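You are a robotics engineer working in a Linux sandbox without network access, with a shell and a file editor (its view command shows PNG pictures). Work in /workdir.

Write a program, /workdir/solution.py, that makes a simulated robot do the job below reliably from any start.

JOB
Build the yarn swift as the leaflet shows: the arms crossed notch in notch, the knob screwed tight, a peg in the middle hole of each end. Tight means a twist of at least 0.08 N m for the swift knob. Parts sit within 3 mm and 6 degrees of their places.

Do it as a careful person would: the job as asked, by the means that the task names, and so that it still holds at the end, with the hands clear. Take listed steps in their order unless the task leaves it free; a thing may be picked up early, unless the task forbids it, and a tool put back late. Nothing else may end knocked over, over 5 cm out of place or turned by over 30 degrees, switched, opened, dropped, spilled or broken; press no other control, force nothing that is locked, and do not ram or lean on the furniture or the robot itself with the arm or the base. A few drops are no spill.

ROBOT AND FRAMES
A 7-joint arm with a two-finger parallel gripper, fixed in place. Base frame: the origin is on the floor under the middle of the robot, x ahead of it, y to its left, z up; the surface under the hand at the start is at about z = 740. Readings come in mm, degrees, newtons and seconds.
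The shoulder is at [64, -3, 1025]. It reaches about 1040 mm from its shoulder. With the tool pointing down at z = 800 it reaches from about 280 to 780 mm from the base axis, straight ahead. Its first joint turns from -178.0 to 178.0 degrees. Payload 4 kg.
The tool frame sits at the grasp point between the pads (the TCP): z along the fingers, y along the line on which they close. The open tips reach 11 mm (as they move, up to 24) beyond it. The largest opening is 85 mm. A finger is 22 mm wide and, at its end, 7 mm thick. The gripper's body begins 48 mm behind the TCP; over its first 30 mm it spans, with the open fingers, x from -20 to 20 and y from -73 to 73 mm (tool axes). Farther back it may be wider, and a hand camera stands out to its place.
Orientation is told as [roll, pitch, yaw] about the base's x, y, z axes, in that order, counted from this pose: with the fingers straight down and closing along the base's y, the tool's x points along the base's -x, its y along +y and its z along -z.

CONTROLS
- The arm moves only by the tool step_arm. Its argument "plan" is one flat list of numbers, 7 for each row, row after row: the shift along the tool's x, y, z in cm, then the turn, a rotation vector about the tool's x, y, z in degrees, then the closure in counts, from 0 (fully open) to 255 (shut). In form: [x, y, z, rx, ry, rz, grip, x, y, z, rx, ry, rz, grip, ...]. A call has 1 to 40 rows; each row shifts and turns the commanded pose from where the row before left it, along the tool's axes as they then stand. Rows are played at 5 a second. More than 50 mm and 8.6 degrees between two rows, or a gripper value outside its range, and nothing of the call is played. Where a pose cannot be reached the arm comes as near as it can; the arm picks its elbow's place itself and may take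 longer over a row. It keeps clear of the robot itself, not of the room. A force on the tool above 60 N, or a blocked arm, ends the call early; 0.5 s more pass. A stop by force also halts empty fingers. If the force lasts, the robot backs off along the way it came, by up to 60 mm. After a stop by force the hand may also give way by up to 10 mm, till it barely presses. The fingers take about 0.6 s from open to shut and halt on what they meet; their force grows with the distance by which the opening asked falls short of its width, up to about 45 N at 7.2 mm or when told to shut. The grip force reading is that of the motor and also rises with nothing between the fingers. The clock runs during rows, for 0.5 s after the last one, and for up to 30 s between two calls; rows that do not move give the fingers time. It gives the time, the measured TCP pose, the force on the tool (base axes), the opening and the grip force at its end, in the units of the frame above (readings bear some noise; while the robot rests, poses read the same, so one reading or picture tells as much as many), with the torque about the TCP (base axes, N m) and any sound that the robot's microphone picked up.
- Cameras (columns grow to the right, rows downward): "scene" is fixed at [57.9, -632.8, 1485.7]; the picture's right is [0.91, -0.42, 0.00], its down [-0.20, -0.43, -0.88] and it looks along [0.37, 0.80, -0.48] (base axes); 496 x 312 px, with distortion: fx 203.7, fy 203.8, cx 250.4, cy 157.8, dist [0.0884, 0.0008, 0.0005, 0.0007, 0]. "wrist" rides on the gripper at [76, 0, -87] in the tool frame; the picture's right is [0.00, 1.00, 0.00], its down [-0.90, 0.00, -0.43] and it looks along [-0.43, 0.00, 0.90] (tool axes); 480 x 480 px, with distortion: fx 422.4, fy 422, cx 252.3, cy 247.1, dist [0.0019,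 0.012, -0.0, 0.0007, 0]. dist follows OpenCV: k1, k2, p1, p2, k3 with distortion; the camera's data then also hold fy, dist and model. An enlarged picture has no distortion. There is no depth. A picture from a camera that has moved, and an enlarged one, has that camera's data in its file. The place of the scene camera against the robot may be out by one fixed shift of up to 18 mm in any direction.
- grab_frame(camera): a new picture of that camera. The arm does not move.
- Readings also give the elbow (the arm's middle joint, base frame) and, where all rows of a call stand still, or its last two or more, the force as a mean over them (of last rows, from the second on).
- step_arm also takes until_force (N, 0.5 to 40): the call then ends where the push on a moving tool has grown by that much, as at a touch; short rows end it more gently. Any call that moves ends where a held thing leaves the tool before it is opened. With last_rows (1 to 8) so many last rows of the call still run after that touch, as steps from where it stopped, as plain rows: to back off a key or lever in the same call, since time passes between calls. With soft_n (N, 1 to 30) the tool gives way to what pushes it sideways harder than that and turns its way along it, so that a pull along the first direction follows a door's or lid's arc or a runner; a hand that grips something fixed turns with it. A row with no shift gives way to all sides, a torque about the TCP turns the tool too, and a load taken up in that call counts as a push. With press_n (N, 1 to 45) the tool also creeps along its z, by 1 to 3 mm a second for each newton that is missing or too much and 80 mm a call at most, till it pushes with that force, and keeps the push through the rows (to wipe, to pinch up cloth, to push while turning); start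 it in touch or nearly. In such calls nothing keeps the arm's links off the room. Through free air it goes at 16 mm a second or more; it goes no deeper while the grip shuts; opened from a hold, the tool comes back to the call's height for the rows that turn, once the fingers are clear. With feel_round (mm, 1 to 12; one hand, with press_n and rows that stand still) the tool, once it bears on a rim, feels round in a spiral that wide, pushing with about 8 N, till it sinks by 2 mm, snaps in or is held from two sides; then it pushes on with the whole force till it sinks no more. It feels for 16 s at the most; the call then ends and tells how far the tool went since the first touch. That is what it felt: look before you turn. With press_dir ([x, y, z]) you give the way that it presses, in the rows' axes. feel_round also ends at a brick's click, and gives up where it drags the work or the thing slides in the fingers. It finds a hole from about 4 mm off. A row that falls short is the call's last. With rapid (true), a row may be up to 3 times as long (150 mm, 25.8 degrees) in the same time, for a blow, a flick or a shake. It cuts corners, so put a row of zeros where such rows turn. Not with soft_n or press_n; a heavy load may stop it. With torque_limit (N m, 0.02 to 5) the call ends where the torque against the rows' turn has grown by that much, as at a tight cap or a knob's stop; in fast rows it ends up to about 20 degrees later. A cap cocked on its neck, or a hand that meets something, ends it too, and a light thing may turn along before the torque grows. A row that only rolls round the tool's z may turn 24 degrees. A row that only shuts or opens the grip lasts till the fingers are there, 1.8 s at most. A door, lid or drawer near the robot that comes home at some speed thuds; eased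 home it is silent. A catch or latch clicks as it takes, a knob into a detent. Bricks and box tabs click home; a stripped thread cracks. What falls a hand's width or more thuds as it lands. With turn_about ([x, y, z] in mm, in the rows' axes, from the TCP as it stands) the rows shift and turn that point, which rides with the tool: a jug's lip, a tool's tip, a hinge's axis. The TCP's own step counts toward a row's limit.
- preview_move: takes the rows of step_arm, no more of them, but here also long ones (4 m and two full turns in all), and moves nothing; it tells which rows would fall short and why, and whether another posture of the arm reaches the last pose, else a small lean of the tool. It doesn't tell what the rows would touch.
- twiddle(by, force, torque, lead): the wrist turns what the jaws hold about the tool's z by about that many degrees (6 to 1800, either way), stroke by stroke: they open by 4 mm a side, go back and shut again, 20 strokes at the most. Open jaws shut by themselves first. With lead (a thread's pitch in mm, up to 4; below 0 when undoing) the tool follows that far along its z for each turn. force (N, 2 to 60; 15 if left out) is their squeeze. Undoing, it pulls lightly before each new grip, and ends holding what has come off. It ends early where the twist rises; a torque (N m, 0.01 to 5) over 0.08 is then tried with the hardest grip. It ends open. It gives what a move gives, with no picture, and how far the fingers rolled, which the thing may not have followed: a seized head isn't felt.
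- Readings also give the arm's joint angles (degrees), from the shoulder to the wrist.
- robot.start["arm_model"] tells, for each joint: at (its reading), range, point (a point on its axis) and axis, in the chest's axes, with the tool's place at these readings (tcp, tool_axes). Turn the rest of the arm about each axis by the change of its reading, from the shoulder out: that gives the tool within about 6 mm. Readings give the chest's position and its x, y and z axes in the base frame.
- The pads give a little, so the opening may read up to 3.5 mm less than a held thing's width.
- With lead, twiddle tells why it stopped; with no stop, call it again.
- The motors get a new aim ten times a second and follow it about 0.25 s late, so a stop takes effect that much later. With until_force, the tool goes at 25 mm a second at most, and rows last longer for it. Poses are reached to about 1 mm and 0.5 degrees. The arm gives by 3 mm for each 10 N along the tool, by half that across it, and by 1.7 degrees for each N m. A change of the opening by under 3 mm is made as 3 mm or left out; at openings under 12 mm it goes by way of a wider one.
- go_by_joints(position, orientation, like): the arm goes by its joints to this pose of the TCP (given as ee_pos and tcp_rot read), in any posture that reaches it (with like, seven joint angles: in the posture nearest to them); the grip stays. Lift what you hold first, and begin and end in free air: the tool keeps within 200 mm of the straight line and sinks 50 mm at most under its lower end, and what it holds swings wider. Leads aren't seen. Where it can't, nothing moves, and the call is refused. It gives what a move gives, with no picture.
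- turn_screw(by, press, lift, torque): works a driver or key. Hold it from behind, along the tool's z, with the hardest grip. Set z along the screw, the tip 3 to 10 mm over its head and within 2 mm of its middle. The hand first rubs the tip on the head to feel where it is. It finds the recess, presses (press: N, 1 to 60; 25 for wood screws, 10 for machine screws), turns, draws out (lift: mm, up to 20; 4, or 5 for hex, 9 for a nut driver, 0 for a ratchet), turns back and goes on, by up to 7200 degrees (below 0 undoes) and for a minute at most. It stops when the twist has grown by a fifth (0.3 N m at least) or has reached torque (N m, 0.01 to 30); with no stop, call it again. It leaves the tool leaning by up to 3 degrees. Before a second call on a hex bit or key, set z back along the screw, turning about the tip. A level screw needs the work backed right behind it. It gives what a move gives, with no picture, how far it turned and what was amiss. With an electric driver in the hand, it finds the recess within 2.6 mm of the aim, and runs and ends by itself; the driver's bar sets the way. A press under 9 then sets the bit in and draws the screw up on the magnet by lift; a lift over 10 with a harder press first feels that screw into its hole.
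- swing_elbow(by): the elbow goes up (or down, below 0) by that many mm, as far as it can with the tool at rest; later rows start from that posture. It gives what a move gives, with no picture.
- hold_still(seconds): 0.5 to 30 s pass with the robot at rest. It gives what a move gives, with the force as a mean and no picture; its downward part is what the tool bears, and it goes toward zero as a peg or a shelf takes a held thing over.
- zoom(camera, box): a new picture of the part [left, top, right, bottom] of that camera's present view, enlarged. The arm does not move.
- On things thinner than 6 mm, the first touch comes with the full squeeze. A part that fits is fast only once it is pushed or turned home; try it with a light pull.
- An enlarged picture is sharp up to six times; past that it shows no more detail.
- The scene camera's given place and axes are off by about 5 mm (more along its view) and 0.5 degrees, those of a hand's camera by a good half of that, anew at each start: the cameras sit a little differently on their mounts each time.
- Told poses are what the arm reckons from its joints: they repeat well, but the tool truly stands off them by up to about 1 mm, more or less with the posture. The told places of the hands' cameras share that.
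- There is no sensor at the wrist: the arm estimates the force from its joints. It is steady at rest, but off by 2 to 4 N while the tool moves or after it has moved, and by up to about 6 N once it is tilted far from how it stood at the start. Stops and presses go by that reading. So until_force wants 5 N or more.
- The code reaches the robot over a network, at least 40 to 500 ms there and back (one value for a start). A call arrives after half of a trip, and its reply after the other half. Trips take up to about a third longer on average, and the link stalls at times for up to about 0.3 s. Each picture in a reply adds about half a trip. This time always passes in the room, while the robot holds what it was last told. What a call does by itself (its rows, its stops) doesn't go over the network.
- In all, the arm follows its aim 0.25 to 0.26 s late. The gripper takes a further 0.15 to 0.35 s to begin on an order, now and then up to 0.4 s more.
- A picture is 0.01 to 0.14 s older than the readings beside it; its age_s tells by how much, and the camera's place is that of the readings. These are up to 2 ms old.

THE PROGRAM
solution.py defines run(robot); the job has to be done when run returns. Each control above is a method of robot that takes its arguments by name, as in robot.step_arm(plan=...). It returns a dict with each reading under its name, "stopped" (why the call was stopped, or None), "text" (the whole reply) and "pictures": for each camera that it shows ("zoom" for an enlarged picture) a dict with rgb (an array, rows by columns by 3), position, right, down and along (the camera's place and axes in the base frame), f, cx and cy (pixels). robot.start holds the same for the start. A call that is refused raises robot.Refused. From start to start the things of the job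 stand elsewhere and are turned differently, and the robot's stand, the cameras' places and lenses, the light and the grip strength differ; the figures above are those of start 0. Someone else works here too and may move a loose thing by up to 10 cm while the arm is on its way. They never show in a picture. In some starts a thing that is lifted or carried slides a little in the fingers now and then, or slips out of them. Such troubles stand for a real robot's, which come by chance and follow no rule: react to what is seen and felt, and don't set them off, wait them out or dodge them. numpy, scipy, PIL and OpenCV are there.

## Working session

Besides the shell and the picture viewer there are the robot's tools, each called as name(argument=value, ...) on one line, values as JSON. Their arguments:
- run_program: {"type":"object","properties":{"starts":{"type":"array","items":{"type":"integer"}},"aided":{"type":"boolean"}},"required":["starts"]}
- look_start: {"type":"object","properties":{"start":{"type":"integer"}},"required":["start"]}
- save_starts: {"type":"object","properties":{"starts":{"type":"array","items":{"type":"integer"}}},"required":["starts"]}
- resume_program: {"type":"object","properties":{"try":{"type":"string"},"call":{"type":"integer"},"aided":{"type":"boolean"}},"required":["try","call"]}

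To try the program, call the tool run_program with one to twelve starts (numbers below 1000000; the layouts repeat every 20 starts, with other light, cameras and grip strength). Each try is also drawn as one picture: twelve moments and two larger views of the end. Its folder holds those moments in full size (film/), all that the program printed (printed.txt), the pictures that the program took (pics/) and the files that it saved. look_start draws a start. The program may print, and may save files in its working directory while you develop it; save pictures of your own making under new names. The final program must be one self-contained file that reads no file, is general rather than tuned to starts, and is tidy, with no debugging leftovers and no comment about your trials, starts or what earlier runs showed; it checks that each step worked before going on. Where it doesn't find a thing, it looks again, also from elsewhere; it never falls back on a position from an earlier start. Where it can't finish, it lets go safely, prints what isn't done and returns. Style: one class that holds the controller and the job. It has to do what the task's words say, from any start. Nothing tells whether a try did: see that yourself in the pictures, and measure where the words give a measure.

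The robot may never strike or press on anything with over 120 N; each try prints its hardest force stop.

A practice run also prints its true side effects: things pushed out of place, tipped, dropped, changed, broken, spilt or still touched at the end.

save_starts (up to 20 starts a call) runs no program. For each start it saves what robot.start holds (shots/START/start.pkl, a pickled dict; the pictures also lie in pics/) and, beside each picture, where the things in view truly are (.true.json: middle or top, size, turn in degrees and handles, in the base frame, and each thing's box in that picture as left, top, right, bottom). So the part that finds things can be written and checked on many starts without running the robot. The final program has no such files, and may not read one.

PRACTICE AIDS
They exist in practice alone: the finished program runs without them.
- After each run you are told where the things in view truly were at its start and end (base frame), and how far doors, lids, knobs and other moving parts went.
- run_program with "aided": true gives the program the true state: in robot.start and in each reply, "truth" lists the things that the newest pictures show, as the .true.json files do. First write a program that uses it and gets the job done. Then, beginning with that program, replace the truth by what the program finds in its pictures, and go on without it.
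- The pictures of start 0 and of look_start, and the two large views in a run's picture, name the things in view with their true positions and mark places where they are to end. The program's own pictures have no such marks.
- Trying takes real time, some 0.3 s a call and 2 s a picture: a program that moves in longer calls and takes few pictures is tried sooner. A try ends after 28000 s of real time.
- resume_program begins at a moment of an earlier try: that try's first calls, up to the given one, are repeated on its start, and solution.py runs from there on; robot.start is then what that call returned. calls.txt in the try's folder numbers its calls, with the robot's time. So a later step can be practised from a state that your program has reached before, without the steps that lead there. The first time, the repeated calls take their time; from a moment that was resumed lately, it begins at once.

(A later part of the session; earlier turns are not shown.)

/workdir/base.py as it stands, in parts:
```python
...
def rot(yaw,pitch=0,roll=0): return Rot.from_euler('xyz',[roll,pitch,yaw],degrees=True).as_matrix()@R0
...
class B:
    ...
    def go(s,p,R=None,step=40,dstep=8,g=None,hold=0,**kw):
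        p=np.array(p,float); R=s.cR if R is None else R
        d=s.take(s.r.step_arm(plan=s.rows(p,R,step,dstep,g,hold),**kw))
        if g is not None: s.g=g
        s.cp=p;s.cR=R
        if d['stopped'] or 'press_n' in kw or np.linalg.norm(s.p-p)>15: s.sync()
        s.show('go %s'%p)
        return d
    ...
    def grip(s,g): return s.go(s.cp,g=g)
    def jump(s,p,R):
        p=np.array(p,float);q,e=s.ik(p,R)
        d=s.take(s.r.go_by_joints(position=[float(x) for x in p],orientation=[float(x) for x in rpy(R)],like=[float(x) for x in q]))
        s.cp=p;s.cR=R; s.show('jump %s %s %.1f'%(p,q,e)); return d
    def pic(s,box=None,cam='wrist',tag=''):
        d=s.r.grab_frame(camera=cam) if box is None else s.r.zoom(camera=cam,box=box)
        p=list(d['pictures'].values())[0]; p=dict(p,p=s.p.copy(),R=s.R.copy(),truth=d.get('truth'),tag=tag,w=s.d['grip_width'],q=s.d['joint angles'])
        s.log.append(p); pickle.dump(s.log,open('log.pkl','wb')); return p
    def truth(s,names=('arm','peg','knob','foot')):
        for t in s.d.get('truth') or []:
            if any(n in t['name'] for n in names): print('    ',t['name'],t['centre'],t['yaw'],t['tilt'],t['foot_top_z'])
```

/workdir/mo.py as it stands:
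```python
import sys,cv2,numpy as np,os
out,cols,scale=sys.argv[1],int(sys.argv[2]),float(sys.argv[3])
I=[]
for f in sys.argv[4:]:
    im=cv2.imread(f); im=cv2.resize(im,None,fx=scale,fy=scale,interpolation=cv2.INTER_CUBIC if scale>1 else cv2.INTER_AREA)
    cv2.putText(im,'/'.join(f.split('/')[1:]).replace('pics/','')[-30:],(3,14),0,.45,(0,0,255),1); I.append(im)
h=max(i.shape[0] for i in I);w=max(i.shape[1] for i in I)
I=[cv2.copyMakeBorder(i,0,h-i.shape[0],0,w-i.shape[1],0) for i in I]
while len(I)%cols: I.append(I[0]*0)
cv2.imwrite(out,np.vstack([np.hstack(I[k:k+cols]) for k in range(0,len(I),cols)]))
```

View /workdir/v/a.png

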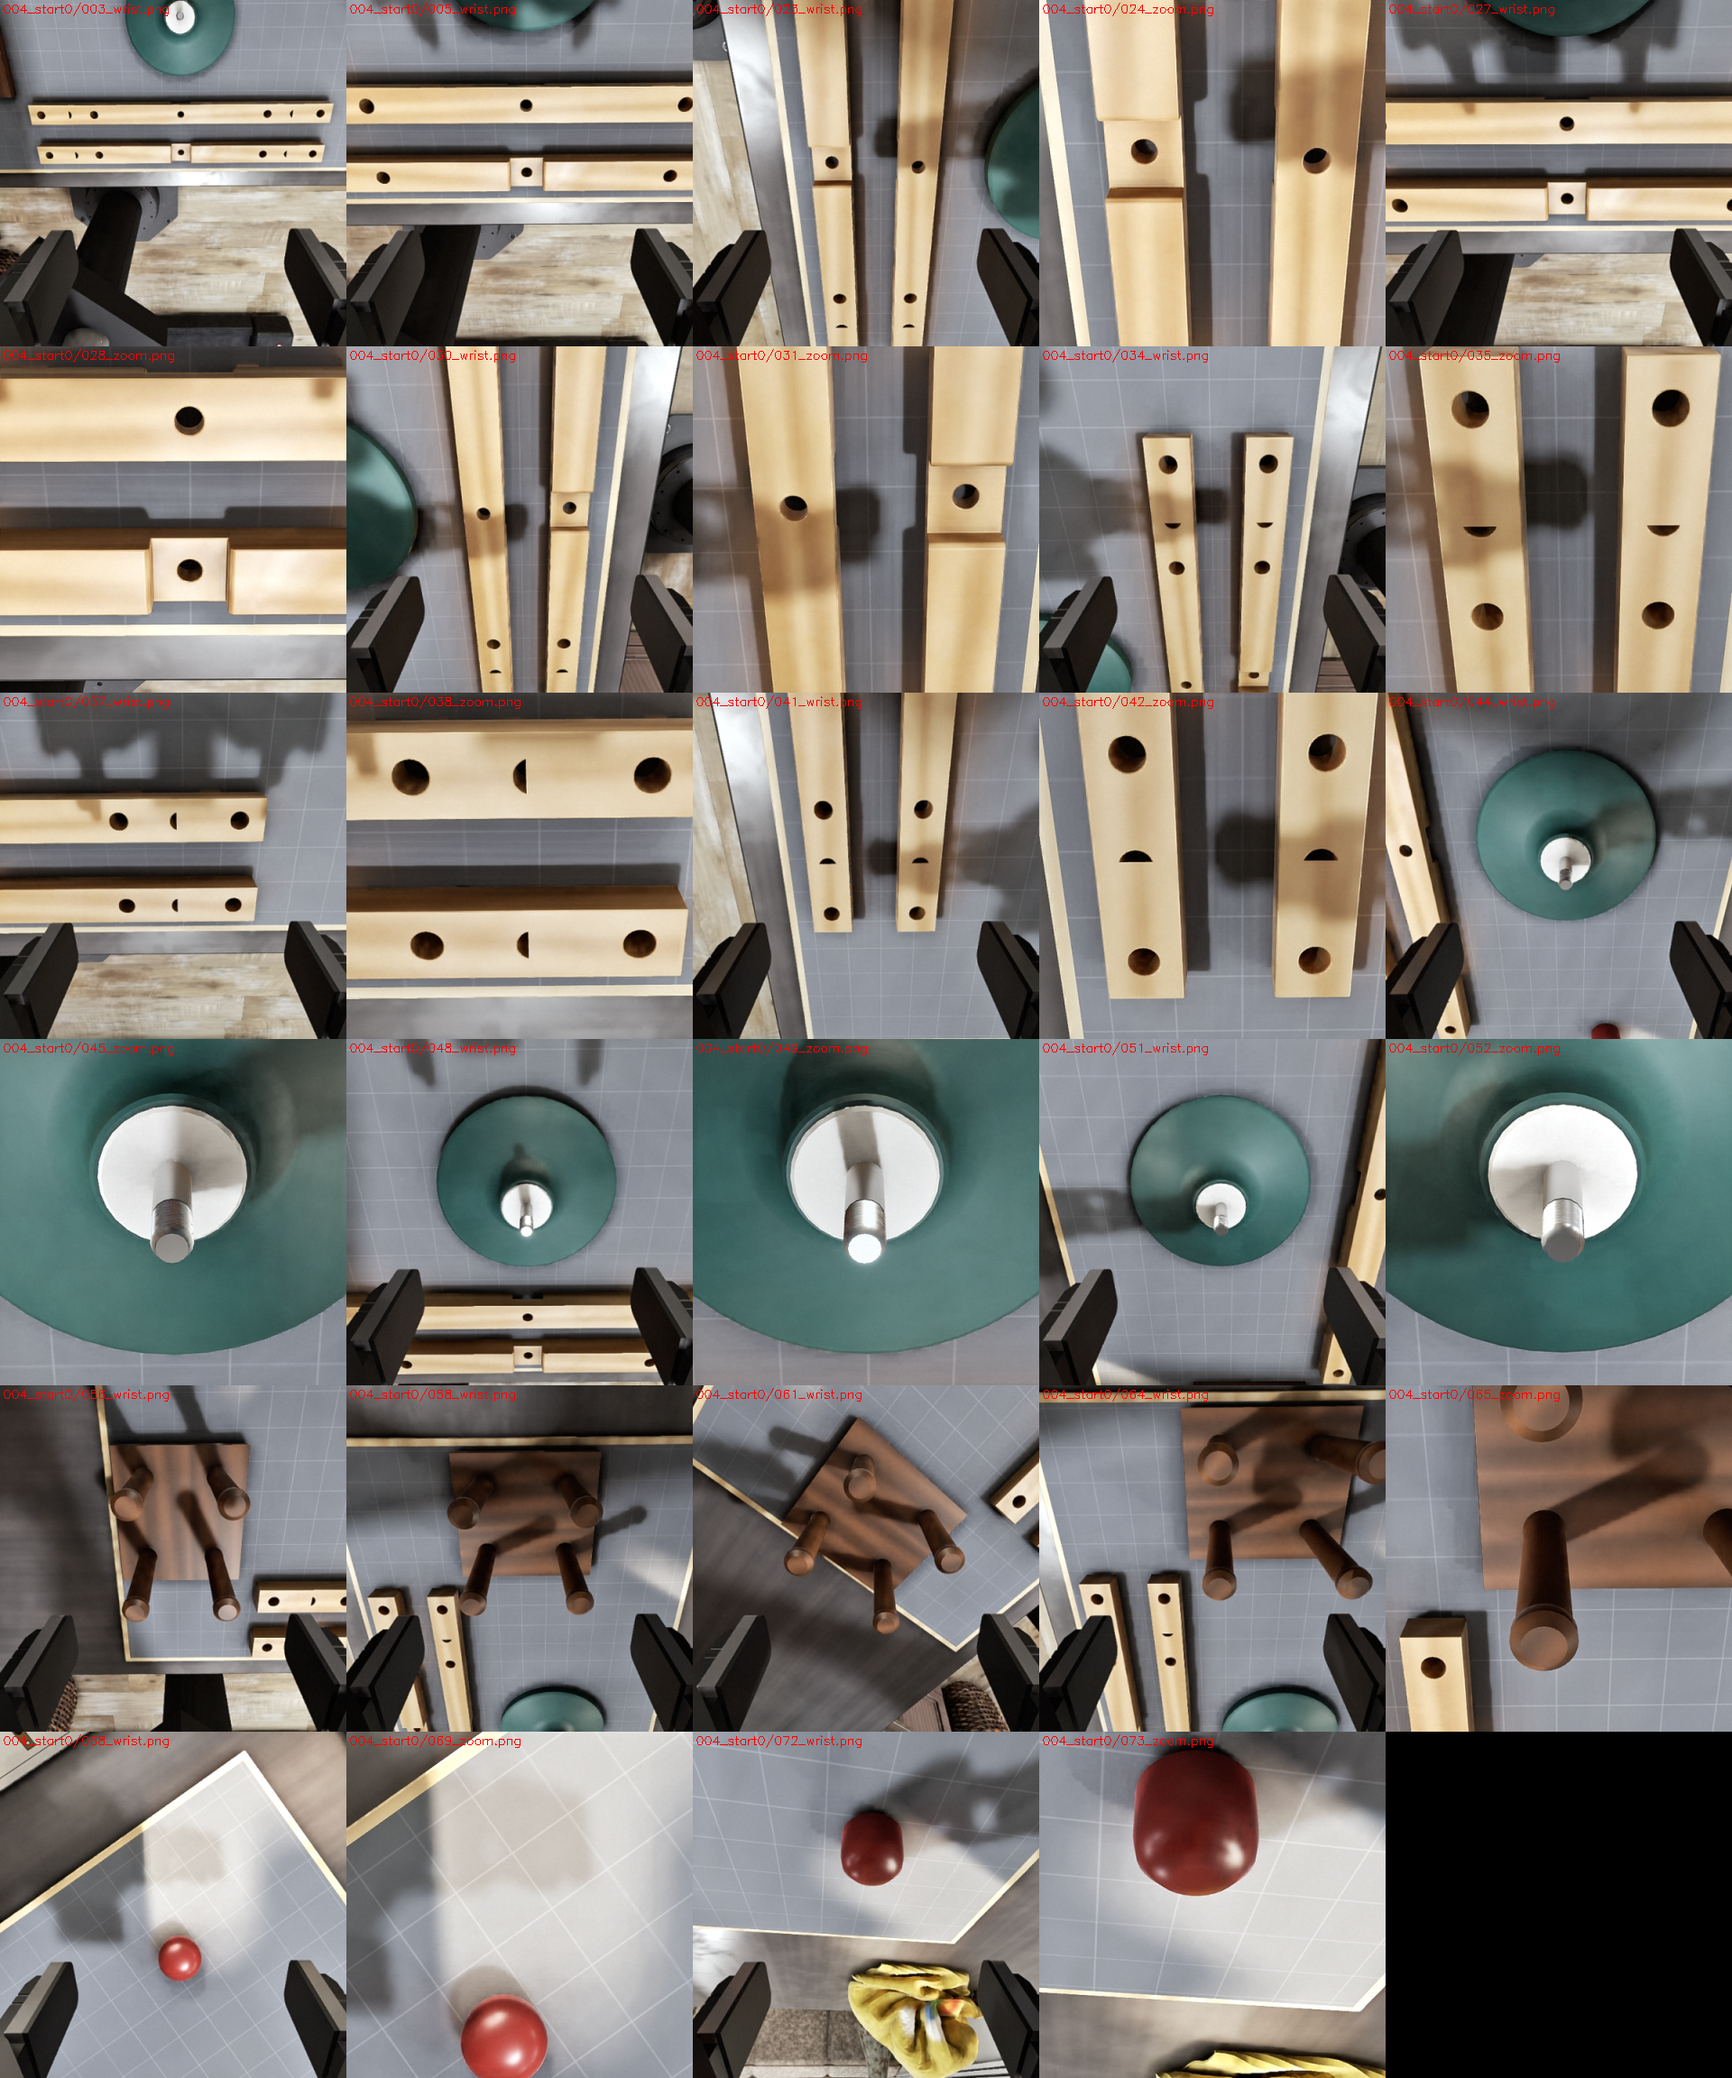

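```bash
cd /workdir; cat > vis0.py <<'E'
import numpy as np, cv2, pickle
from scipy.optimize import least_squares
from scipy.ndimage import map_coordinates
from scipy.spatial.transform import Rotation as Rot
np.set_printoptions(precision=2,suppress=True,linewidth=200)
class V:
    def __init__(s,p):
        s.p=p; s.rgb=p['rgb']; s.o=np.array(p['position'],float); A=np.array([p['right'],p['down'],p['along']],float).T
        u,_,vt=np.linalg.svd(A); s.A=u@vt
        s.K=np.array([[p['f'],0,p['cx']],[0,p.get('fy',p['f']),p['cy']],[0,0,1.]]); s.d=np.array(p.get('dist',np.zeros(5)),float)
    def proj(s,X):
        c=(np.asarray(X,float)-s.o)@s.A; x=c[...,0]/c[...,2];y=c[...,1]/c[...,2]; k1,k2,p1,p2,k3=s.d
        r=x*x+y*y; g=1+r*(k1+r*(k2+r*k3))
        return np.stack([s.K[0,0]*(x*g+2*p1*x*y+p2*(r+2*x*x))+s.K[0,2],s.K[1,1]*(y*g+p1*(r+2*y*y)+2*p2*x*y)+s.K[1,2]],-1)
    def ray(s,uv):
        n=cv2.undistortPoints(np.asarray(uv,float).reshape(-1,1,2),s.K,s.d).reshape(-1,2)
        return (np.c_[n,np.ones(len(n))]@s.A.T).reshape(np.shape(uv)[:-1]+(3,))
    def at(s,uv,z):
        r=s.ray(uv); return s.o+r*((z-s.o[2])/r[...,2])[...,None]
    def ortho(s,c,ex,ey,w,h,res):
        X=np.array(c)+(np.arange(w)-w/2)[None,:,None]*res*np.array(ex)+(np.arange(h)-h/2)[:,None,None]*res*np.array(ey)
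        m=s.proj(X).astype(np.float32); return cv2.remap(s.rgb,m[...,0],m[...,1],cv2.INTER_CUBIC)
def circle(v,c,r,sign=1,span=2.5):
    c=np.array(c,float); g=v.rgb.astype(float).sum(2)
    for it in range(3):
        a=np.linspace(0,2*np.pi,72,endpoint=False); e=np.c_[np.cos(a),np.sin(a),0*a]; t=np.arange(-span,span,.05)
        uv=v.proj(c+e[:,None]*(r+t)[None,:,None]); I=map_coordinates(g,[uv[...,1],uv[...,0]],order=3)
        G=sign*np.gradient(cv2.GaussianBlur(I,(0,0),sigmaX=3,sigmaY=.01),axis=1); k=G.argmax(1); Q=c+e*(r+t[k])[:,None]
        f=least_squares(lambda x:np.hypot(*(Q[:,:2]-x[:2]).T)-x[2],[c[0],c[1],r],loss='cauchy',f_scale=.1)
        c[:2]=f.x[:2]; r=f.x[2]; span=max(1,span*.6)
    return c,r,np.median(abs(f.fun))
E
cat > g1.py <<'E'
from vis0 import *
L=pickle.load(open('runs/004_start0/log.pkl','rb')); Vs=[V(p) for p in L]
c=np.array([596.6,257.7]); u=np.array([1,-1])/2**.5; w=np.array([1,1])/2**.5
def P(a,bb,z): return np.array([*(c+a*u+bb*w),z])
F={'lc':(0,-135,758,4.5,1),'uc':(0,-78,767,4.5,1),'l1':(115,-135,767,5.2,1),'l3':(185,-135,767,5.2,1),'u1':(115,-78,767,5.2,1),'u3':(185,-78,767,5.2,1),'l-1':(-115,-135,767,5.2,1),'u-1':(-115,-78,767,5.2,1),'u-3':(-185,-78,767,5.2,1),'wa':(0,35,785,15,-1)}
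obs=[]
for i,v in enumerate(Vs):
    for n,(a,b,z,r,sg) in F.items():
        uv=v.proj(P(a,b,z))
        if (uv>25).all() and (uv<455).all() and (uv[1]<310 or 120<uv[0]<380 or 'dist' not in v.p):
            q,rr,e=circle(v,P(a,b,z),r,sg,4)
            print(i,n,np.array([(q[:2]-c)@u,(q[:2]-c)@w]),round(rr,2),round(e,2),'zoom' if 'dist' not in v.p else '')
            if e<.12: obs.append((i,n,v.proj(q),rr*1/np.linalg.norm(q-v.o)))
names=sorted(set(o[1] for o in obs))
def corr(v,x):
    import copy; v2=copy.copy(v); R=v.p['R']; v2.o=v.o+R@x[:3]; v2.A=R@Rot.from_rotvec(np.radians(x[3:6])).as_matrix()@R.T@v.A; return v2
def res(x):
    r=[]
    for i,n,uv,_ in obs:
        v=corr(Vs[i],x); X=x[6+3*names.index(n):][:3]; r+=list((v.at(uv,X[2])-X)[:2])
    return np.r_[r,x[:3]/2*.2,x[3:6]/.3*.2,[(x[8+3*k]-F[n][2])*(.2 if n!='wa' else 0.001) for k,n in enumerate(names)]]
f=least_squares(res,np.r_[np.zeros(6),np.concatenate([P(*F[n][:3]) for n in names])])
print(f.x[:6],np.std(f.fun))
for k,n in enumerate(names):
    X=f.x[6+3*k:][:3]; print(n,np.array([(X[:2]-c)@u,(X[:2]-c)@w]),X, np.array([o[3]*np.linalg.norm(X-corr(Vs[o[0]],f.x).o) for o in obs if o[1]==n]))
for k,o in enumerate(obs): print(o[0],o[1],f.fun[2*k:2*k+2])
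E
python3 g1.py
```

```text
0 lc [  -3.14 -135.54] 4.31 0.05 
0 uc [ -3.32 -78.83] 4.29 0.04 
0 l1 [ 111.24 -134.66] 5.28 0.05 
0 l3 [ 180.6  -134.05] 5.18 0.11 
0 u1 [110.84 -78.03] 5.14 0.05 
0 u3 [180.27 -77.47] 5.14 0.08 
0 l-1 [-117.61 -136.43] 5.26 0.09 
0 u-1 [-117.93  -79.71] 5.26 0.04 
0 u-3 [-187.83  -80.18] 5.26 0.04 
1 lc [  -2.   -135.25] 4.44 0.05 
1 uc [ -2.24 -78.81] 4.41 0.03 
1 l1 [ 111.69 -134.25] 5.28 0.04 
1 l-1 [-116.27 -136.18] 5.33 0.04 
1 u-1 [-116.53  -79.51] 5.32 0.05 
2 lc [   0.34 -134.68] 4.45 0.04 
2 uc [ -0.21 -78.33] 4.42 0.04 
2 l1 [ 114.06 -134.02] 5.28 0.06 
2 u1 [113.4  -77.64] 5.23 0.06 
3 lc [   0.46 -134.58] 4.46 0.04 zoom
3 uc [ -0.03 -78.31] 4.41 0.05 zoom
4 lc [  -1.73 -134.81] 4.48 0.04 
4 uc [ -2.03 -78.43] 4.41 0.04 
5 lc [  -1.66 -134.93] 4.46 0.04 zoom
5 uc [ -1.91 -78.53] 4.42 0.03 zoom
6 lc [  -1.91 -132.68] 4.44 0.05 
6 uc [ -2.3  -76.39] 4.38 0.05 
6 l-1 [-115.85 -133.5 ] 5.34 0.04 
6 u-1 [-116.5   -76.97] 5.32 0.07 
7 lc [  -1.99 -132.79] 4.47 0.05 zoom
7 uc [ -2.39 -76.54] 4.43 0.04 zoom
8 lc [  -0.41 -133.68] 4.37 0.11 
8 l1 [ 113.79 -133.06] 5.29 0.04 
8 l3 [ 182.94 -132.71] 5.3 0.04 
8 u1 [113.32 -76.76] 5.29 0.06 
8 u3 [182.53 -76.36] 5.28 0.04 
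9 l1 [ 113.74 -133.14] 5.33 0.04 zoom
9 l3 [ 182.9  -132.75] 5.28 0.01 zoom
9 u1 [113.28 -76.84] 5.3 0.04 zoom
9 u3 [182.54 -76.47] 5.28 0.03 zoom
10 l1 [ 114.1  -134.92] 5.32 0.05 
10 l3 [ 183.24 -134.31] 5.32 0.03 
10 u1 [113.79 -78.57] 5.33 0.04 
10 u3 [182.89 -78.05] 5.27 0.04 
11 l1 [ 114.18 -135.02] 5.34 0.02 zoom
11 l3 [ 183.32 -134.4 ] 5.32 0.04 zoom
11 u1 [113.87 -78.66] 5.31 0.04 zoom
11 u3 [182.95 -78.13] 5.28 0.04 zoom
12 l1 [ 115.79 -134.67] 5.31 0.04 
12 l3 [ 184.95 -134.22] 5.27 0.06 
12 u1 [115.36 -78.38] 5.27 0.04 
12 u3 [184.42 -77.89] 5.27 0.04 
13 l1 [ 115.87 -134.55] 5.29 0.03 zoom
13 l3 [ 185.06 -134.15] 5.31 0.04 zoom
13 u1 [115.42 -78.26] 5.28 0.04 zoom
13 u3 [184.51 -77.79] 5.3 0.04 zoom
14 uc [  1.13 -77.39] 4.45 0.04 
14 wa [ 1.57 34.84] 16.21 0.04 
15 wa [ 1.64 34.95] 16.13 0.03 zoom
16 lc [  -1.08 -134.18] 4.39 0.06 
16 uc [ -1.36 -77.44] 4.4 0.06 
16 wa [-1.89 33.26] 16.26 0.05 
17 wa [-1.74 33.26] 16.14 0.04 zoom
18 wa [-3.61 37.02] 16.21 0.05 
19 wa [-3.76 36.88] 16.16 0.05 zoom
20 u-3 [-187.66  -77.14] 5.27 0.05 
21 u-1 [-115.13  -77.08] 5.22 0.09 
21 u-3 [-184.73  -77.38] 5.27 0.04 
23 u-1 [-115.19  -77.29] 5.28 0.05 
23 u-3 [-184.72  -77.59] 5.3 0.07 
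24 u-3 [-184.49  -77.55] 5.37 0.04 zoom
[ 1.84 -0.1  -2.19 -0.41  0.06  0.27] 0.09630044382447359
l-1 [-115.85 -133.97] [419.95 244.89 767.34] [5.27 5.35 5.39]
l1 [ 114.16 -134.07] [582.52  82.18 766.79] [5.32 5.35 5.34 5.37 5.41 5.38 5.41 5.37 5.36]
l3 [ 184.23 -133.99] [632.13  32.68 766.85] [5.23 5.38 5.36 5.39 5.4  5.34 5.37]
lc [  -0.99 -133.98] [501.16 163.66 758.16] [4.33 4.48 4.49 4.5  4.52 4.51 4.49 4.52 4.42 4.43]
u-1 [-116.12  -77.09] [459.98 285.3  766.98] [5.28 5.36 5.37 5.25 5.31]
u-3 [-185.92  -77.15] [410.58 334.61 766.91] [5.27 5.33 5.3  5.35 5.42]
u1 [114.13 -77.01] [622.84 122.54 766.75] [5.18 5.3  5.35 5.37 5.39 5.37 5.35 5.36]
u3 [184.2  -76.92] [672.46  73.06 766.85] [5.19 5.35 5.35 5.35 5.36 5.34 5.38]
uc [ -1.02 -77.08] [541.38 203.92 767.08] [4.31 4.45 4.48 4.47 4.46 4.47 4.43 4.48 4.47 4.44]
wa [-1.02 35.93] [621.28 283.83 788.5 ] [16.08 16.01 16.13 16.01 16.09 16.03]
0 lc [-0.03  0.11]
0 uc [0.01 0.07]
0 l1 [-0.04  0.04]
0 l3 [-0.01  0.05]
0 u1 [-0.11  0.06]
0 u3 [-0.02  0.04]
0 l-1 [0.04 0.05]
0 u-1 [ 0.   -0.12]
0 u-3 [-0.07 -0.02]
1 lc [-0.02 -0.02]
1 uc [-0.06 -0.05]
1 l1 [ 0.   -0.11]
1 l-1 [ 0.05 -0.04]
1 u-1 [ 0.04 -0.13]
2 lc [-0.16  0.03]
2 uc [-0.17  0.02]
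2 l1 [-0.12  0.1 ]
2 u1 [-0.02  0.03]
3 lc [-0.01  0.01]
3 uc [-0.03 -0.09]
4 lc [0.1  0.13]
4 uc [0.04 0.15]
5 lc [ 0.06 -0.01]
5 uc [ 0.05 -0.01]
6 lc [0.17 0.01]
6 uc [0.2  0.05]
6 l-1 [-0.09 -0.01]
6 u-1 [0.02 0.19]
7 lc [ 0.02 -0.01]
7 uc [0.02 0.01]
8 lc [-0.06 -0.04]
8 l1 [-0.03  0.11]
8 l3 [-0.02  0.01]
8 u1 [0.02 0.06]
8 u3 [0.   0.03]
9 l1 [-0.13  0.09]
9 l3 [-0.08  0.01]
9 u1 [-0.07  0.03]
9 u3 [-0.07 -0.04]
10 l1 [ 0.13 -0.01]
10 l3 [ 0.07 -0.05]
10 u1 [ 0.07 -0.03]
10 u3 [ 0.04 -0.03]
11 l1 [ 0.12 -0.14]
11 l3 [ 0.07 -0.17]
11 u1 [ 0.06 -0.16]
11 u3 [ 0.03 -0.13]
12 l1 [-0.04 -0.05]
12 l3 [-0.08  0.09]
12 u1 [-0.04 -0.01]
12 u3 [-0.06  0.06]
13 l1 [ 0.1  -0.02]
13 l3 [0.05 0.06]
13 u1 [0.1  0.03]
13 u3 [0.08 0.07]
14 uc [-0.03 -0.06]
14 wa [-0.22 -0.15]
15 wa [-0.1  -0.13]
16 lc [-0.07 -0.2 ]
16 uc [-0.03 -0.1 ]
16 wa [-0.05  0.03]
17 wa [ 0.05 -0.07]
18 wa [0.26 0.16]
19 wa [0.06 0.16]
20 u-3 [ 0.06 -0.13]
21 u-1 [-0.11  0.24]
21 u-3 [-0.14  0.32]
23 u-1 [ 0.05 -0.17]
23 u-3 [-0.02 -0.01]
24 u-3 [ 0.17 -0.16]
```

```bash
cd /workdir; cat base.py > solution.py; cat >> solution.py <<'E'
def G(w): return int(round(255*(1-w/85.)))
def run(robot):
    b=B(robot)
    u=np.array([1,-1,0])/2**.5; v=np.array([1,1,0])/2**.5; Z=np.array([0,0,1.])
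    lc=np.array([501.16,163.66,0]);uc=np.array([541.38,203.92,0]);ft=np.array([621.28,283.83,0])
    for c,R,off,dz in ((lc,rot(-45),32*u,0),(uc,rot(-135),-32*v,0)):
        b.jump(c+32*u+Z*860,rot(-45))
        b.go(c+32*u+Z*800,g=G(48)); b.go(c+32*u+Z*775,step=10,hold=2); b.pic(tag='pre')
        b.grip(255); b.go(b.cp,hold=3); b.pic(tag='grip'); b.truth(['arm'])
        b.go(c+32*u+Z*890,step=25,hold=3); b.pic(tag='lift'); b.truth(['arm'])
        b.go(ft+off+Z*890,R,step=25,dstep=6)
        b.go(ft+off+Z*851,step=15,hold=3); b.pic(tag='over'); b.pic([120,200,360,440]); b.truth(['arm','foot'])
        b.go(ft+off+Z*835,step=2,until_force=6); b.go(b.cp,hold=3);b.pic(tag='in');  b.truth(['arm','foot'])
        b.go(ft+off+Z*808,step=2,until_force=6); b.go(b.cp,hold=3); b.pic(tag='down'); b.truth(['arm','foot'])
        b.grip(G(48)); b.go(b.cp+Z*70,hold=2); b.pic(tag='free'); b.truth(['arm','foot'])
    b.pic([120,120,360,360])
E
```

```text
(no output)
```

run_program(starts=[0], aided=true)

```text
start 0: the program ran to its end; ended at 53 s after 45 calls; force stops 0; side effects: none; picture: runs/005_start0/film.png
truly, at the start (base frame, mm): swift arm middle [501.0, 162.0, 758.0], turned -45.0 degrees; swift arm middle [542.0, 202.0, 758.0], turned -45.0 degrees; swift peg middle [402.0, 410.0, 802.0], turned -45.0 degrees; swift peg middle [360.0, 452.0, 802.0], turned -45.0 degrees; swift peg middle [452.0, 459.0, 802.0], turned -45.0 degrees; swift peg middle [409.0, 502.0, 802.0], turned -45.0 degrees; swift knob middle [800.0, 159.0, 762.0], turned -144.0 degrees; yarn swift project board middle [597.0, 258.0, 752.0], turned -45.0 degrees
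truly, at the end (base frame, mm): swift arm middle [622.0, 283.0, 798.0], turned -45.0 degrees; swift arm middle [622.0, 282.0, 798.0], turned -135.0 degrees; swift peg middle [402.0, 410.0, 802.0], turned -45.0 degrees; swift peg middle [360.0, 452.0, 802.0], turned -45.0 degrees; swift peg middle [452.0, 459.0, 802.0], turned -45.0 degrees; swift peg middle [409.0, 502.0, 802.0], turned -45.0 degrees; swift knob middle [800.0, 159.0, 762.0], turned -144.0 degrees; swift foot middle [621.0, 282.0, 785.0], turned -45.0 degrees; yarn swift project board middle [597.0, 258.0, 752.0], turned -45.0 degrees; yarn swift leaflet middle [907.0, 441.0, 873.0], turned -46.0 degrees
, 70.4, 30.3] None {}
go [598.65 261.2  851.  ] -> [598.5, 261.3, 851.0] [-0.1, 0.0, -134.7] F [0.6, -0.4, -0.4] T [-0.27, 0.13, -0.03] w 25.9 44.9 t 42.0 q [35.7, 49.8, 20.8, 68.1, -17.4, 65.2, 30.9] None {'mean force': [0.61, -0.24, -0.49]}
     swift arm [622.0, 283.0, 798.0] -45.0 0 [789.0, 807.0]
     swift arm [620.0, 283.0, 834.0] -135.0 180 [824.0, 843.0]
     swift foot [621.0, 282.0, 785.0] -45.0 0 [749.0, 821.0]
go [598.65 261.2  835.  ] -> [598.7, 260.7, 835.0] [0.0, 0.1, -134.8] F [2.4, -1.4, 0.3] T [0.05, 0.13, -0.01] w 25.9 45.0 t 44.6 q [35.6, 50.8, 20.4, 69.2, -17.7, 62.9, 31.0] None {}
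go [598.65 261.2  835.  ] -> [598.7, 260.7, 834.7] [0.0, 0.0, -134.8] F [0.8, -0.7, 0.2] T [-0.01, 0.16, 0.0] w 25.9 44.9 t 46.0 q [35.6, 50.8, 20.4, 69.2, -17.7, 63.0, 31.0] None {'mean force': [0.97, -1.0, 0.49]}
     swift arm [622.0, 283.0, 798.0] -45.0 0 [789.0, 807.0]
     swift arm [621.0, 282.0, 817.0] -135.0 180 [808.0, 826.0]
     swift foot [621.0, 282.0, 785.0] -45.0 0 [749.0, 821.0]
go [598.65 261.2  808.  ] -> [598.9, 260.6, 825.2] [0.0, 0.3, -134.8] F [0.0, -1.6, 1.0] T [0.28, 0.03, 0.23] w 25.9 44.6 t 48.6 q [35.5, 51.3, 20.0, 70.1, -17.8, 61.3, 31.2] stopped in row 9: the force on the tool changed by as much as was asked; the commanded pose now lies on the row's line, as far along as the tool got {'stopped in row 9': "the force on the tool changed by as much as was asked; the commanded pose now lies on the row's line, as far along as the tool got"}
go [598.9 260.6 825.2] -> [598.9, 260.7, 825.2] [0.0, 0.3, -134.8] F [0.4, -1.3, 0.6] T [0.25, 0.07, 0.24] w 25.9 44.6 t 50.0 q [35.5, 51.3, 20.0, 70.1, -17.8, 61.3, 31.2] None {'mean force': [0.09, -1.31, 0.62]}
     swift arm [622.0, 283.0, 798.0] -45.0 0 [789.0, 807.0]
     swift arm [621.0, 282.0, 808.0] -135.0 180 [798.0, 818.0]
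     swift foot [621.0, 282.0, 785.0] -45.0 0 [749.0, 821.0]
go [598.9 260.6 825.2] -> [598.4, 261.0, 824.8] [0.2, -0.2, -134.8] F [0.8, -0.3, 0.3] T [-0.14, 0.16, 0.17] w 48.0 0.1 t 51.6 q [35.7, 51.6, 20.2, 69.6, -17.6, 61.8, 30.9] None {'mean force': [0.94, -0.81, 0.41]}
go [598.9 260.6 895.2] -> [598.7, 261.1, 895.2] [0.2, -0.1, -134.8] F [-0.3, -0.8, 0.0] T [-0.03, -0.16, 0.05] w 48.0 0.1 t 53.0 q [35.5, 47.0, 20.6, 64.8, -15.5, 70.8, 29.3] None {'mean force': [-0.34, -0.63, 0.6]}
     swift arm [622.0, 283.0, 798.0] -45.0 0 [789.0, 807.0]
     swift arm [622.0, 282.0, 798.0] -135.0 180 [789.0, 807.0]
     swift foot [621.0, 282.0, 785.0] -45.0 0 [749.0, 821.0]
```

```bash
cd /workdir; sed 's/ q \[[^]]*\]//; s/; the commanded.*//' runs/005_start0/printed.txt | cut -c1-200 | head -60; P=runs/005_start0/pics; python3 mo.py v/a.png 5 0.75 $(ls $P/*.png | tail -n +3)
```

```text
jump [523.79 141.03 860.  ] [ 16.75  35.1   -0.    94.31  -0.    50.58 118.25] 0.0 -> [523.7, 140.7, 859.6] [-0.2, 0.1, -44.9] F [-0.9, 0.8, 0.0] T [-0.01, -0.09, 0.21] w 85.2 0.0 t 2.5 None {}
go [523.79 141.03 800.  ] -> [523.7, 141.0, 800.1] [-0.2, 0.1, -44.9] F [1.2, 0.0, 1.1] T [-0.03, 0.15, 0.06] w 48.4 0.1 t 3.5 None {}
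go [523.79 141.03 775.  ] -> [523.6, 141.1, 775.0] [-0.2, 0.1, -44.9] F [-0.9, 0.1, 0.1] T [-0.05, -0.12, 0.01] w 48.0 0.1 t 5.2 None {'mean force': [-0.91, 0.24, 0.18]}
go [523.79 141.03 775.  ] -> [523.8, 141.1, 775.3] [-0.2, 0.0, -44.9] F [-0.9, -0.2, 0.4] T [-0.4, -0.23, -0.06] w 25.9 44.6 t 7.1 None {'mean force': [-0.93, 0.01, 0.53]}
go [523.79 141.03 775.  ] -> [523.8, 141.1, 775.3] [-0.2, -0.1, -44.9] F [-0.7, -0.3, 0.9] T [-0.18, -0.09, 0.12] w 25.9 44.8 t 8.5 None {'mean force': [-0.94, -0.04, 0.91]}
     swift arm [502.0, 163.0, 758.0] -45.0 0 [749.0, 767.0]
     swift arm [542.0, 202.0, 758.0] -45.0 180 [749.0, 767.0]
go [523.79 141.03 890.  ] -> [523.8, 141.0, 890.0] [-0.2, 0.0, -44.9] F [0.3, 0.5, -1.9] T [-0.18, -0.02, 0.02] w 25.9 44.8 t 10.8 None {'mean force': [0.21, 0.54, -1.59]}
     swift arm [502.0, 162.0, 873.0] -45.0 0 [863.0, 882.0]
     swift arm [542.0, 202.0, 758.0] -45.0 180 [749.0, 767.0]
go [643.91 261.2  890.  ] -> [643.7, 261.5, 889.9] [-0.1, 0.0, -44.9] F [-0.2, -0.3, -1.9] T [-0.02, -0.1, 0.11] w 25.9 45.2 t 13.2 None {}
go [643.91 261.2  851.  ] -> [644.2, 261.8, 851.1] [-0.2, 0.0, -44.9] F [-0.4, 0.3, -0.8] T [-0.04, -0.01, 0.24] w 25.9 44.6 t 15.1 None {'mean force': [-0.52, 0.19, -1.09]}
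     swift arm [623.0, 283.0, 834.0] -45.0 0 [825.0, 843.0]
     swift arm [542.0, 202.0, 758.0] -45.0 180 [749.0, 767.0]
     swift foot [621.0, 282.0, 785.0] -45.0 0 [749.0, 821.0]
go [643.91 261.2  835.  ] -> [644.0, 261.0, 845.3] [-0.2, 0.0, -44.9] F [-0.2, -0.4, -0.7] T [-0.01, 0.05, 0.12] w 25.9 44.8 t 17.1 stopped in row 6: the force on the tool changed by as much as was as
go [644.  261.  845.3] -> [644.0, 261.0, 845.8] [-0.2, 0.0, -44.8] F [-0.5, -0.4, -0.9] T [-0.05, 0.08, 0.14] w 25.9 45.2 t 18.5 None {'mean force': [-0.28, -0.51, -0.87]}
     swift arm [622.0, 282.0, 829.0] -45.0 0 [819.0, 838.0]
     swift arm [542.0, 202.0, 758.0] -45.0 180 [749.0, 767.0]
     swift foot [621.0, 282.0, 785.0] -45.0 0 [749.0, 821.0]
go [643.91 261.2  808.  ] -> [643.9, 260.7, 834.0] [-0.2, 0.1, -44.9] F [-0.4, -1.6, 0.9] T [0.1, 0.07, 0.03] w 25.9 44.8 t 21.4 stopped in row 10: the force on the tool changed by as much as was aske
go [643.9 260.7 834. ] -> [643.9, 260.7, 834.0] [-0.2, 0.1, -44.9] F [-0.3, -1.1, 0.8] T [0.05, 0.04, 0.02] w 25.9 44.8 t 22.8 None {'mean force': [-0.27, -1.22, 0.87]}
     swift arm [622.0, 282.0, 817.0] -45.0 0 [807.0, 827.0]
     swift arm [542.0, 202.0, 758.0] -45.0 180 [749.0, 767.0]
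     swift foot [621.0, 282.0, 785.0] -45.0 0 [749.0, 821.0]
go [643.9 260.7 834. ] -> [644.0, 260.7, 834.0] [-0.2, 0.1, -44.9] F [0.1, -1.0, 0.9] T [0.04, 0.05, 0.02] w 48.0 0.0 t 24.2 None {'mean force': [-0.02, -1.14, 0.71]}
go [643.9 260.7 904. ] -> [643.4, 261.6, 904.3] [-0.2, 0.1, -44.9] F [-0.7, 0.2, 0.0] T [-0.13, -0.02, 0.0] w 48.0 0.1 t 25.6 None {'mean force': [-0.86, 0.02, 0.7]}
     swift arm [622.0, 283.0, 798.0] -45.0 0 [789.0, 807.0]
     swift arm [542.0, 202.0, 758.0] -45.0 180 [749.0, 767.0]
     swift foot [621.0, 282.0, 785.0] -45.0 0 [749.0, 821.0]
jump [564.01 181.29 860.  ] [ 19.64  40.67   0.    83.05   0.    56.28 115.37] 0.0 -> [563.7, 181.2, 860.2] [-0.1, 0.1, -44.9] F [-1.4, 0.6, -0.2] T [-0.08, -0.16, 0.11] w 48.0 0.1 t 28.1 None {}
go [564.01 181.29 800.  ] -> [564.4, 181.3, 800.0] [-0.2, 0.1, -44.9] F [0.1, 0.9, 0.0] T [-0.16, 0.11, 0.05] w 48.0 0.1 t 29.1 None {}
go [564.01 181.29 775.  ] -> [563.5, 181.2, 775.0] [-0.2, 0.1, -44.9] F [0.9, -0.1, 1.0] T [-0.21, 0.09, 0.21] w 48.0 0.1 t 30.7 None {'mean force': [1.03, -0.26, 0.8]}
go [564.01 181.29 775.  ] -> [563.6, 181.3, 775.4] [-0.2, 0.0, -44.8] F [1.8, -0.3, 0.4] T [-0.02, 0.43, 0.21] w 25.9 45.1 t 32.6 None {'mean force': [0.96, -0.39, 1.08]}
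go [564.01 181.29 775.  ] -> [563.6, 181.3, 775.4] [-0.2, 0.0, -44.8] F [1.4, -0.1, 0.6] T [-0.1, 0.26, 0.23] w 25.9 44.8 t 34.0 None {'mean force': [1.26, -0.07, 0.62]}
     swift arm [622.0, 283.0, 798.0] -45.0 0 [789.0, 807.0]
     swift arm [542.0, 203.0, 758.0] -45.0 180 [749.0, 767.0]
go [564.01 181.29 890.  ] -> [564.0, 181.5, 890.2] [-0.2, 0.0, -44.9] F [0.2, 1.0, -1.0] T [-0.29, -0.05, 0.06] w 25.9 44.4 t 36.4 None {'mean force': [0.33, 0.98, -0.85]}
     swift arm [622.0, 283.0, 798.0] -45.0 0 [789.0, 807.0]
     swift arm [542.0, 203.0, 873.0] -45.0 180 [864.0, 882.0]
go [598.65 261.2  890.  ] -> [598.7, 261.1, 890.2] [-0.1, -0.1, -134.8] F [0.1, -0.1, -1.2] T [-0.12, -0.11, -0.1] w 25.9 44.8 t 40.2 None {}
go [598.65 261.2  851.  ] -> [598.5, 261.3, 851.0] [-0.1, 0.0, -134.7] F [0.6, -0.4, -0.4] T [-0.27, 0.13, -0.03] w 25.9 44.9 t 42.0 None {'mean force': [0.61, -0.24, -0.49]}
     swift arm [622.0, 283.0, 798.0] -45.0 0 [789.0, 807.0]
     swift arm [620.0, 283.0, 834.0] -135.0 180 [824.0, 843.0]
     swift foot [621.0, 282.0, 785.0] -45.0 0 [749.0, 821.0]
go [598.65 261.2  835.  ] -> [598.7, 260.7, 835.0] [0.0, 0.1, -134.8] F [2.4, -1.4, 0.3] T [0.05, 0.13, -0.01] w 25.9 45.0 t 44.6 None {}
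go [598.65 261.2  835.  ] -> [598.7, 260.7, 834.7] [0.0, 0.0, -134.8] F [0.8, -0.7, 0.2] T [-0.01, 0.16, 0.0] w 25.9 44.9 t 46.0 None {'mean force': [0.97, -1.0, 0.49]}
     swift arm [622.0, 283.0, 798.0] -45.0 0 [789.0, 807.0]
     swift arm [621.0, 282.0, 817.0] -135.0 180 [808.0, 826.0]
     swift foot [621.0, 282.0, 785.0] -45.0 0 [749.0, 821.0]
go [598.65 261.2  808.  ] -> [598.9, 260.6, 825.2] [0.0, 0.3, -134.8] F [0.0, -1.6, 1.0] T [0.28, 0.03, 0.23] w 25.9 44.6 t 48.6 stopped in row 9: the force on the tool changed by as much as was asked
go [598.9 260.6 825.2] -> [598.9, 260.7, 825.2] [0.0, 0.3, -134.8] F [0.4, -1.3, 0.6] T [0.25, 0.07, 0.24] w 25.9 44.6 t 50.0 None {'mean force': [0.09, -1.31, 0.62]}
     swift arm [622.0, 283.0, 798.0] -45.0 0 [789.0, 807.0]
     swift arm [621.0, 282.0, 808.0] -135.0 180 [798.0, 818.0]
     swift foot [621.0, 282.0, 785.0] -45.0 0 [749.0, 821.0]
go [598.9 260.6 825.2] -> [598.4, 261.0, 824.8] [0.2, -0.2, -134.8] F [0.8, -0.3, 0.3] T [-0.14, 0.16, 0.17] w 48.0 0.1 t 51.6 None {'mean force': [0.94, -0.81, 0.41]}
go [598.9 260.6 895.2] -> [598.7, 261.1, 895.2] [0.2, -0.1, -134.8] F [-0.3, -0.8, 0.0] T [-0.03, -0.16, 0.05] w 48.0 0.1 t 53.0 None {'mean force': [-0.34, -0.63, 0.6]}
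     swift arm [622.0, 283.0, 798.0] -45.0 0 [789.0, 807.0]
     swift arm [622.0, 282.0, 798.0] -135.0 180 [789.0, 807.0]
     swift foot [621.0, 282.0, 785.0] -45.0 0 [749.0, 821.0]
```

View /workdir/v/a.png

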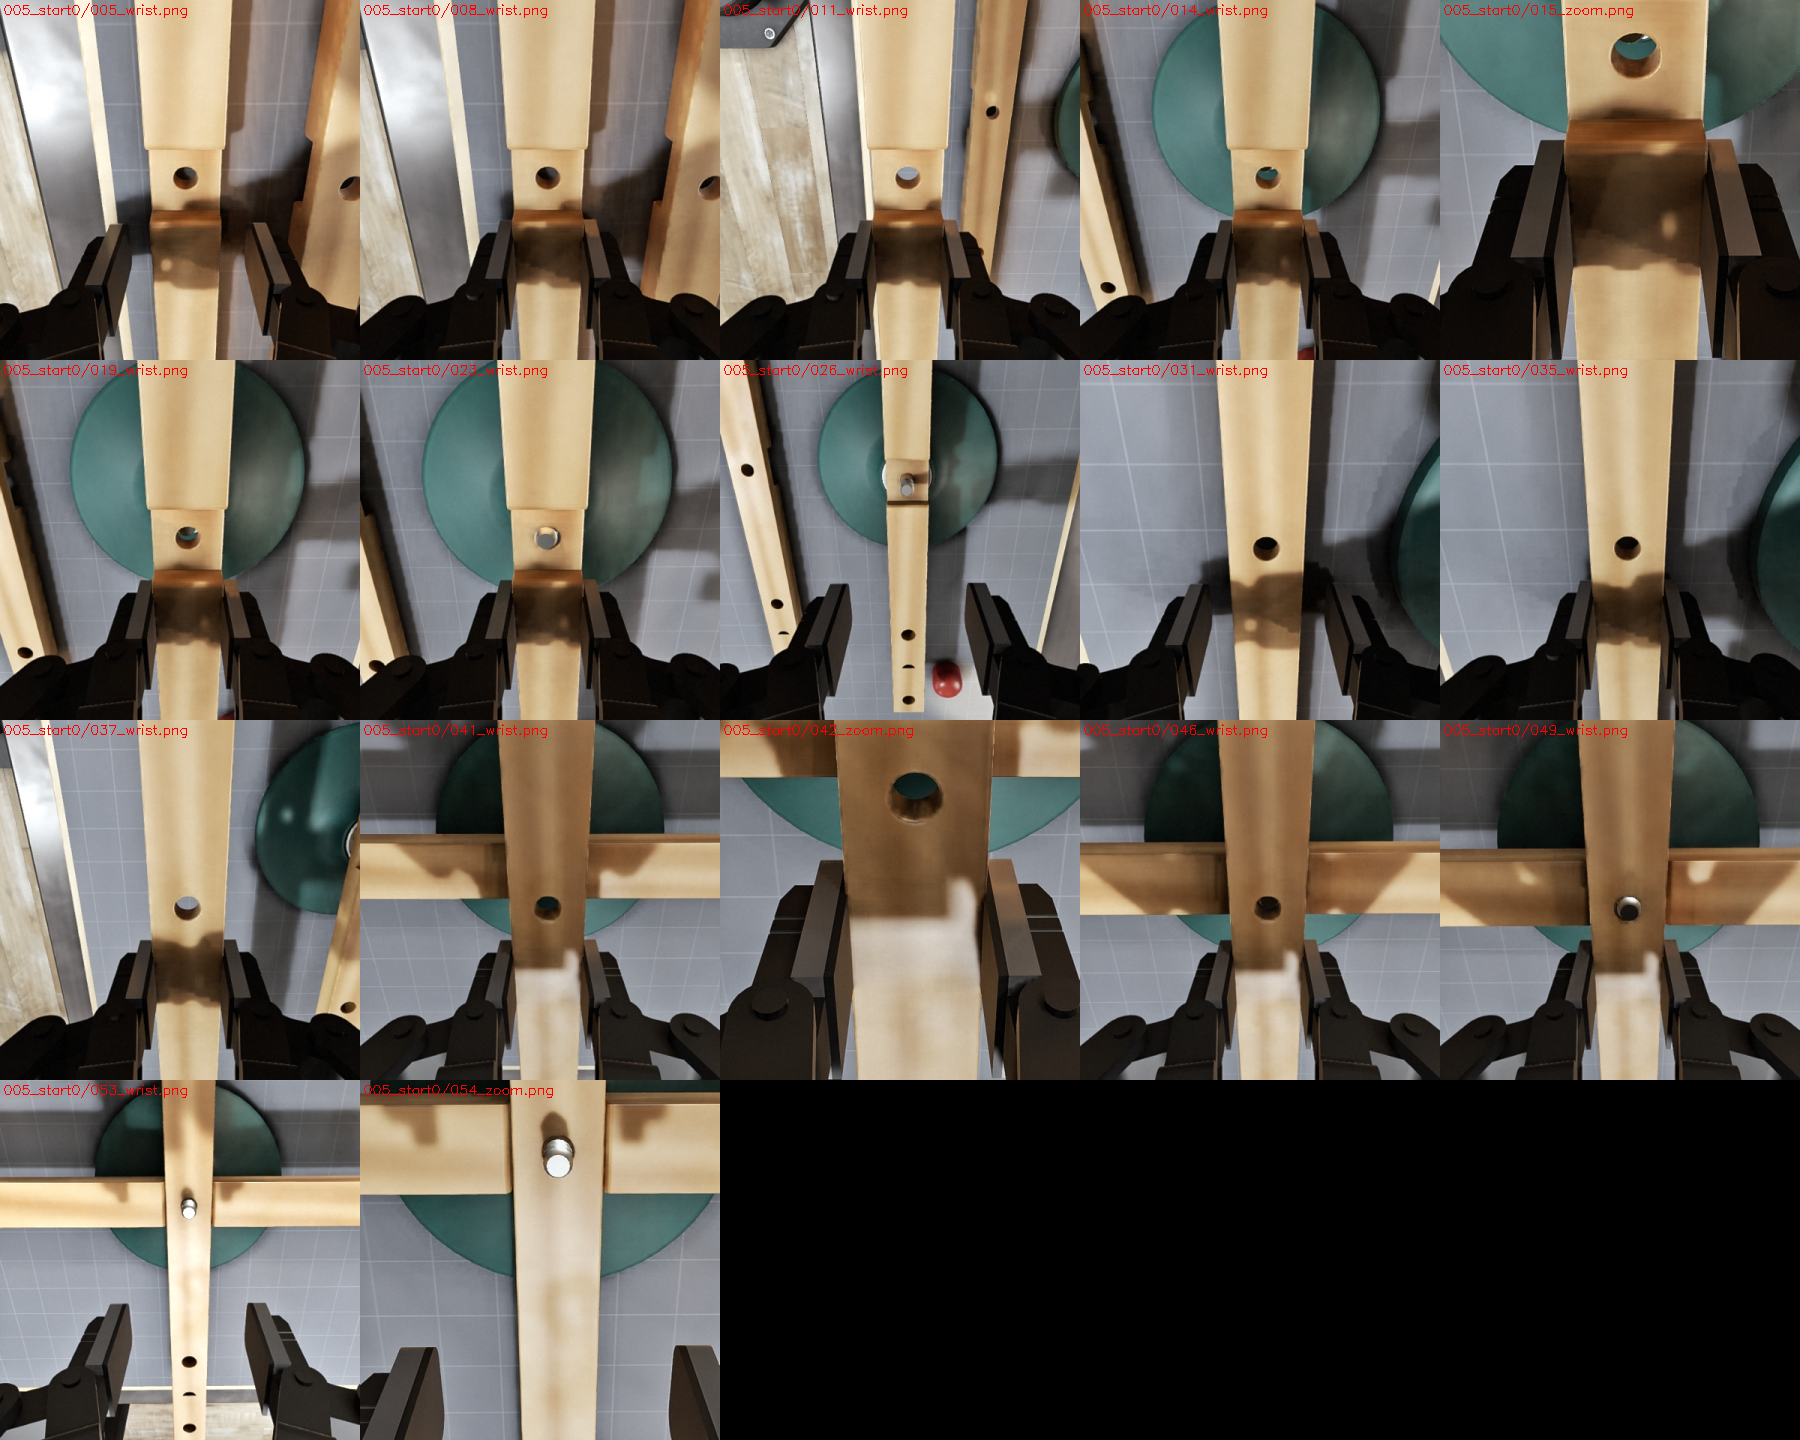

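```bash
cd /workdir; python3 - <<'E'
import pickle
m=pickle.load(open('shots/0/start.pkl','rb'))['arm_model']
open('model.py','w').write('MODEL=%r\n'%m)
E
tail -4 runs/005_start0/calls.txt
cat base.py model.py > solution.py; cat >> solution.py <<'E'
def G(w): return int(round(255*(1-w/85.)))
def run(robot):
    print(robot.start.keys())
    b=B(robot,MODEL); b.g=G(48)
    u=np.array([1,-1,0])/2**.5; v=np.array([1,1,0])/2**.5; Z=np.array([0,0,1.])
    ft=np.array([621.28,283.83,0]); k=np.array([799.8,160.3,0])
    R=rot(-170,25)
    b.jump(k+Z*860-30*np.array([1,.17,0]),R); b.grip(G(55)); b.pic(tag='knob')
    g=k+Z*765-R[:,2]*10
    b.go(g-R[:,2]*40);b.go(g,step=10,hold=2); b.pic(); b.grip(255); b.pic(); b.truth(['knob'])
    b.go(g+Z*80,hold=2); b.pic(); b.truth(['knob'])
    park=ft+120*u-70*v; g2=g-k+park
    b.go(g2+Z*80); b.go(g2+Z*10); b.go(g2-Z*3,step=2,until_force=5); b.truth(['knob']); b.grip(G(55)); b.go(g2+Z*80,hold=2); b.pic(); b.truth(['knob'])
    b.jump(park+Z*850,rot(-135)); b.pic(); b.pic([170,150,330,310])
    b.go(park+Z*800); b.go(park+Z*777,step=10,hold=2); b.pic(); b.grip(255); b.pic(); b.truth(['knob'])
    b.go(park+Z*880,hold=2); b.pic();b.pic([150,220,350,420]); b.truth(['knob'])
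    b.go(ft+Z*880); b.go(ft+Z*855,step=10,hold=2); b.pic();b.pic([150,220,350,420]); b.truth(['knob'])
    b.go(ft+Z*835,step=1,until_force=6); b.go(b.cp,hold=3); b.pic([150,220,350,420]); b.truth()
E
```

```text
42 51.6 s step_arm
43 53.0 s step_arm
44 53.1 s grab_frame
45 53.4 s zoom
```

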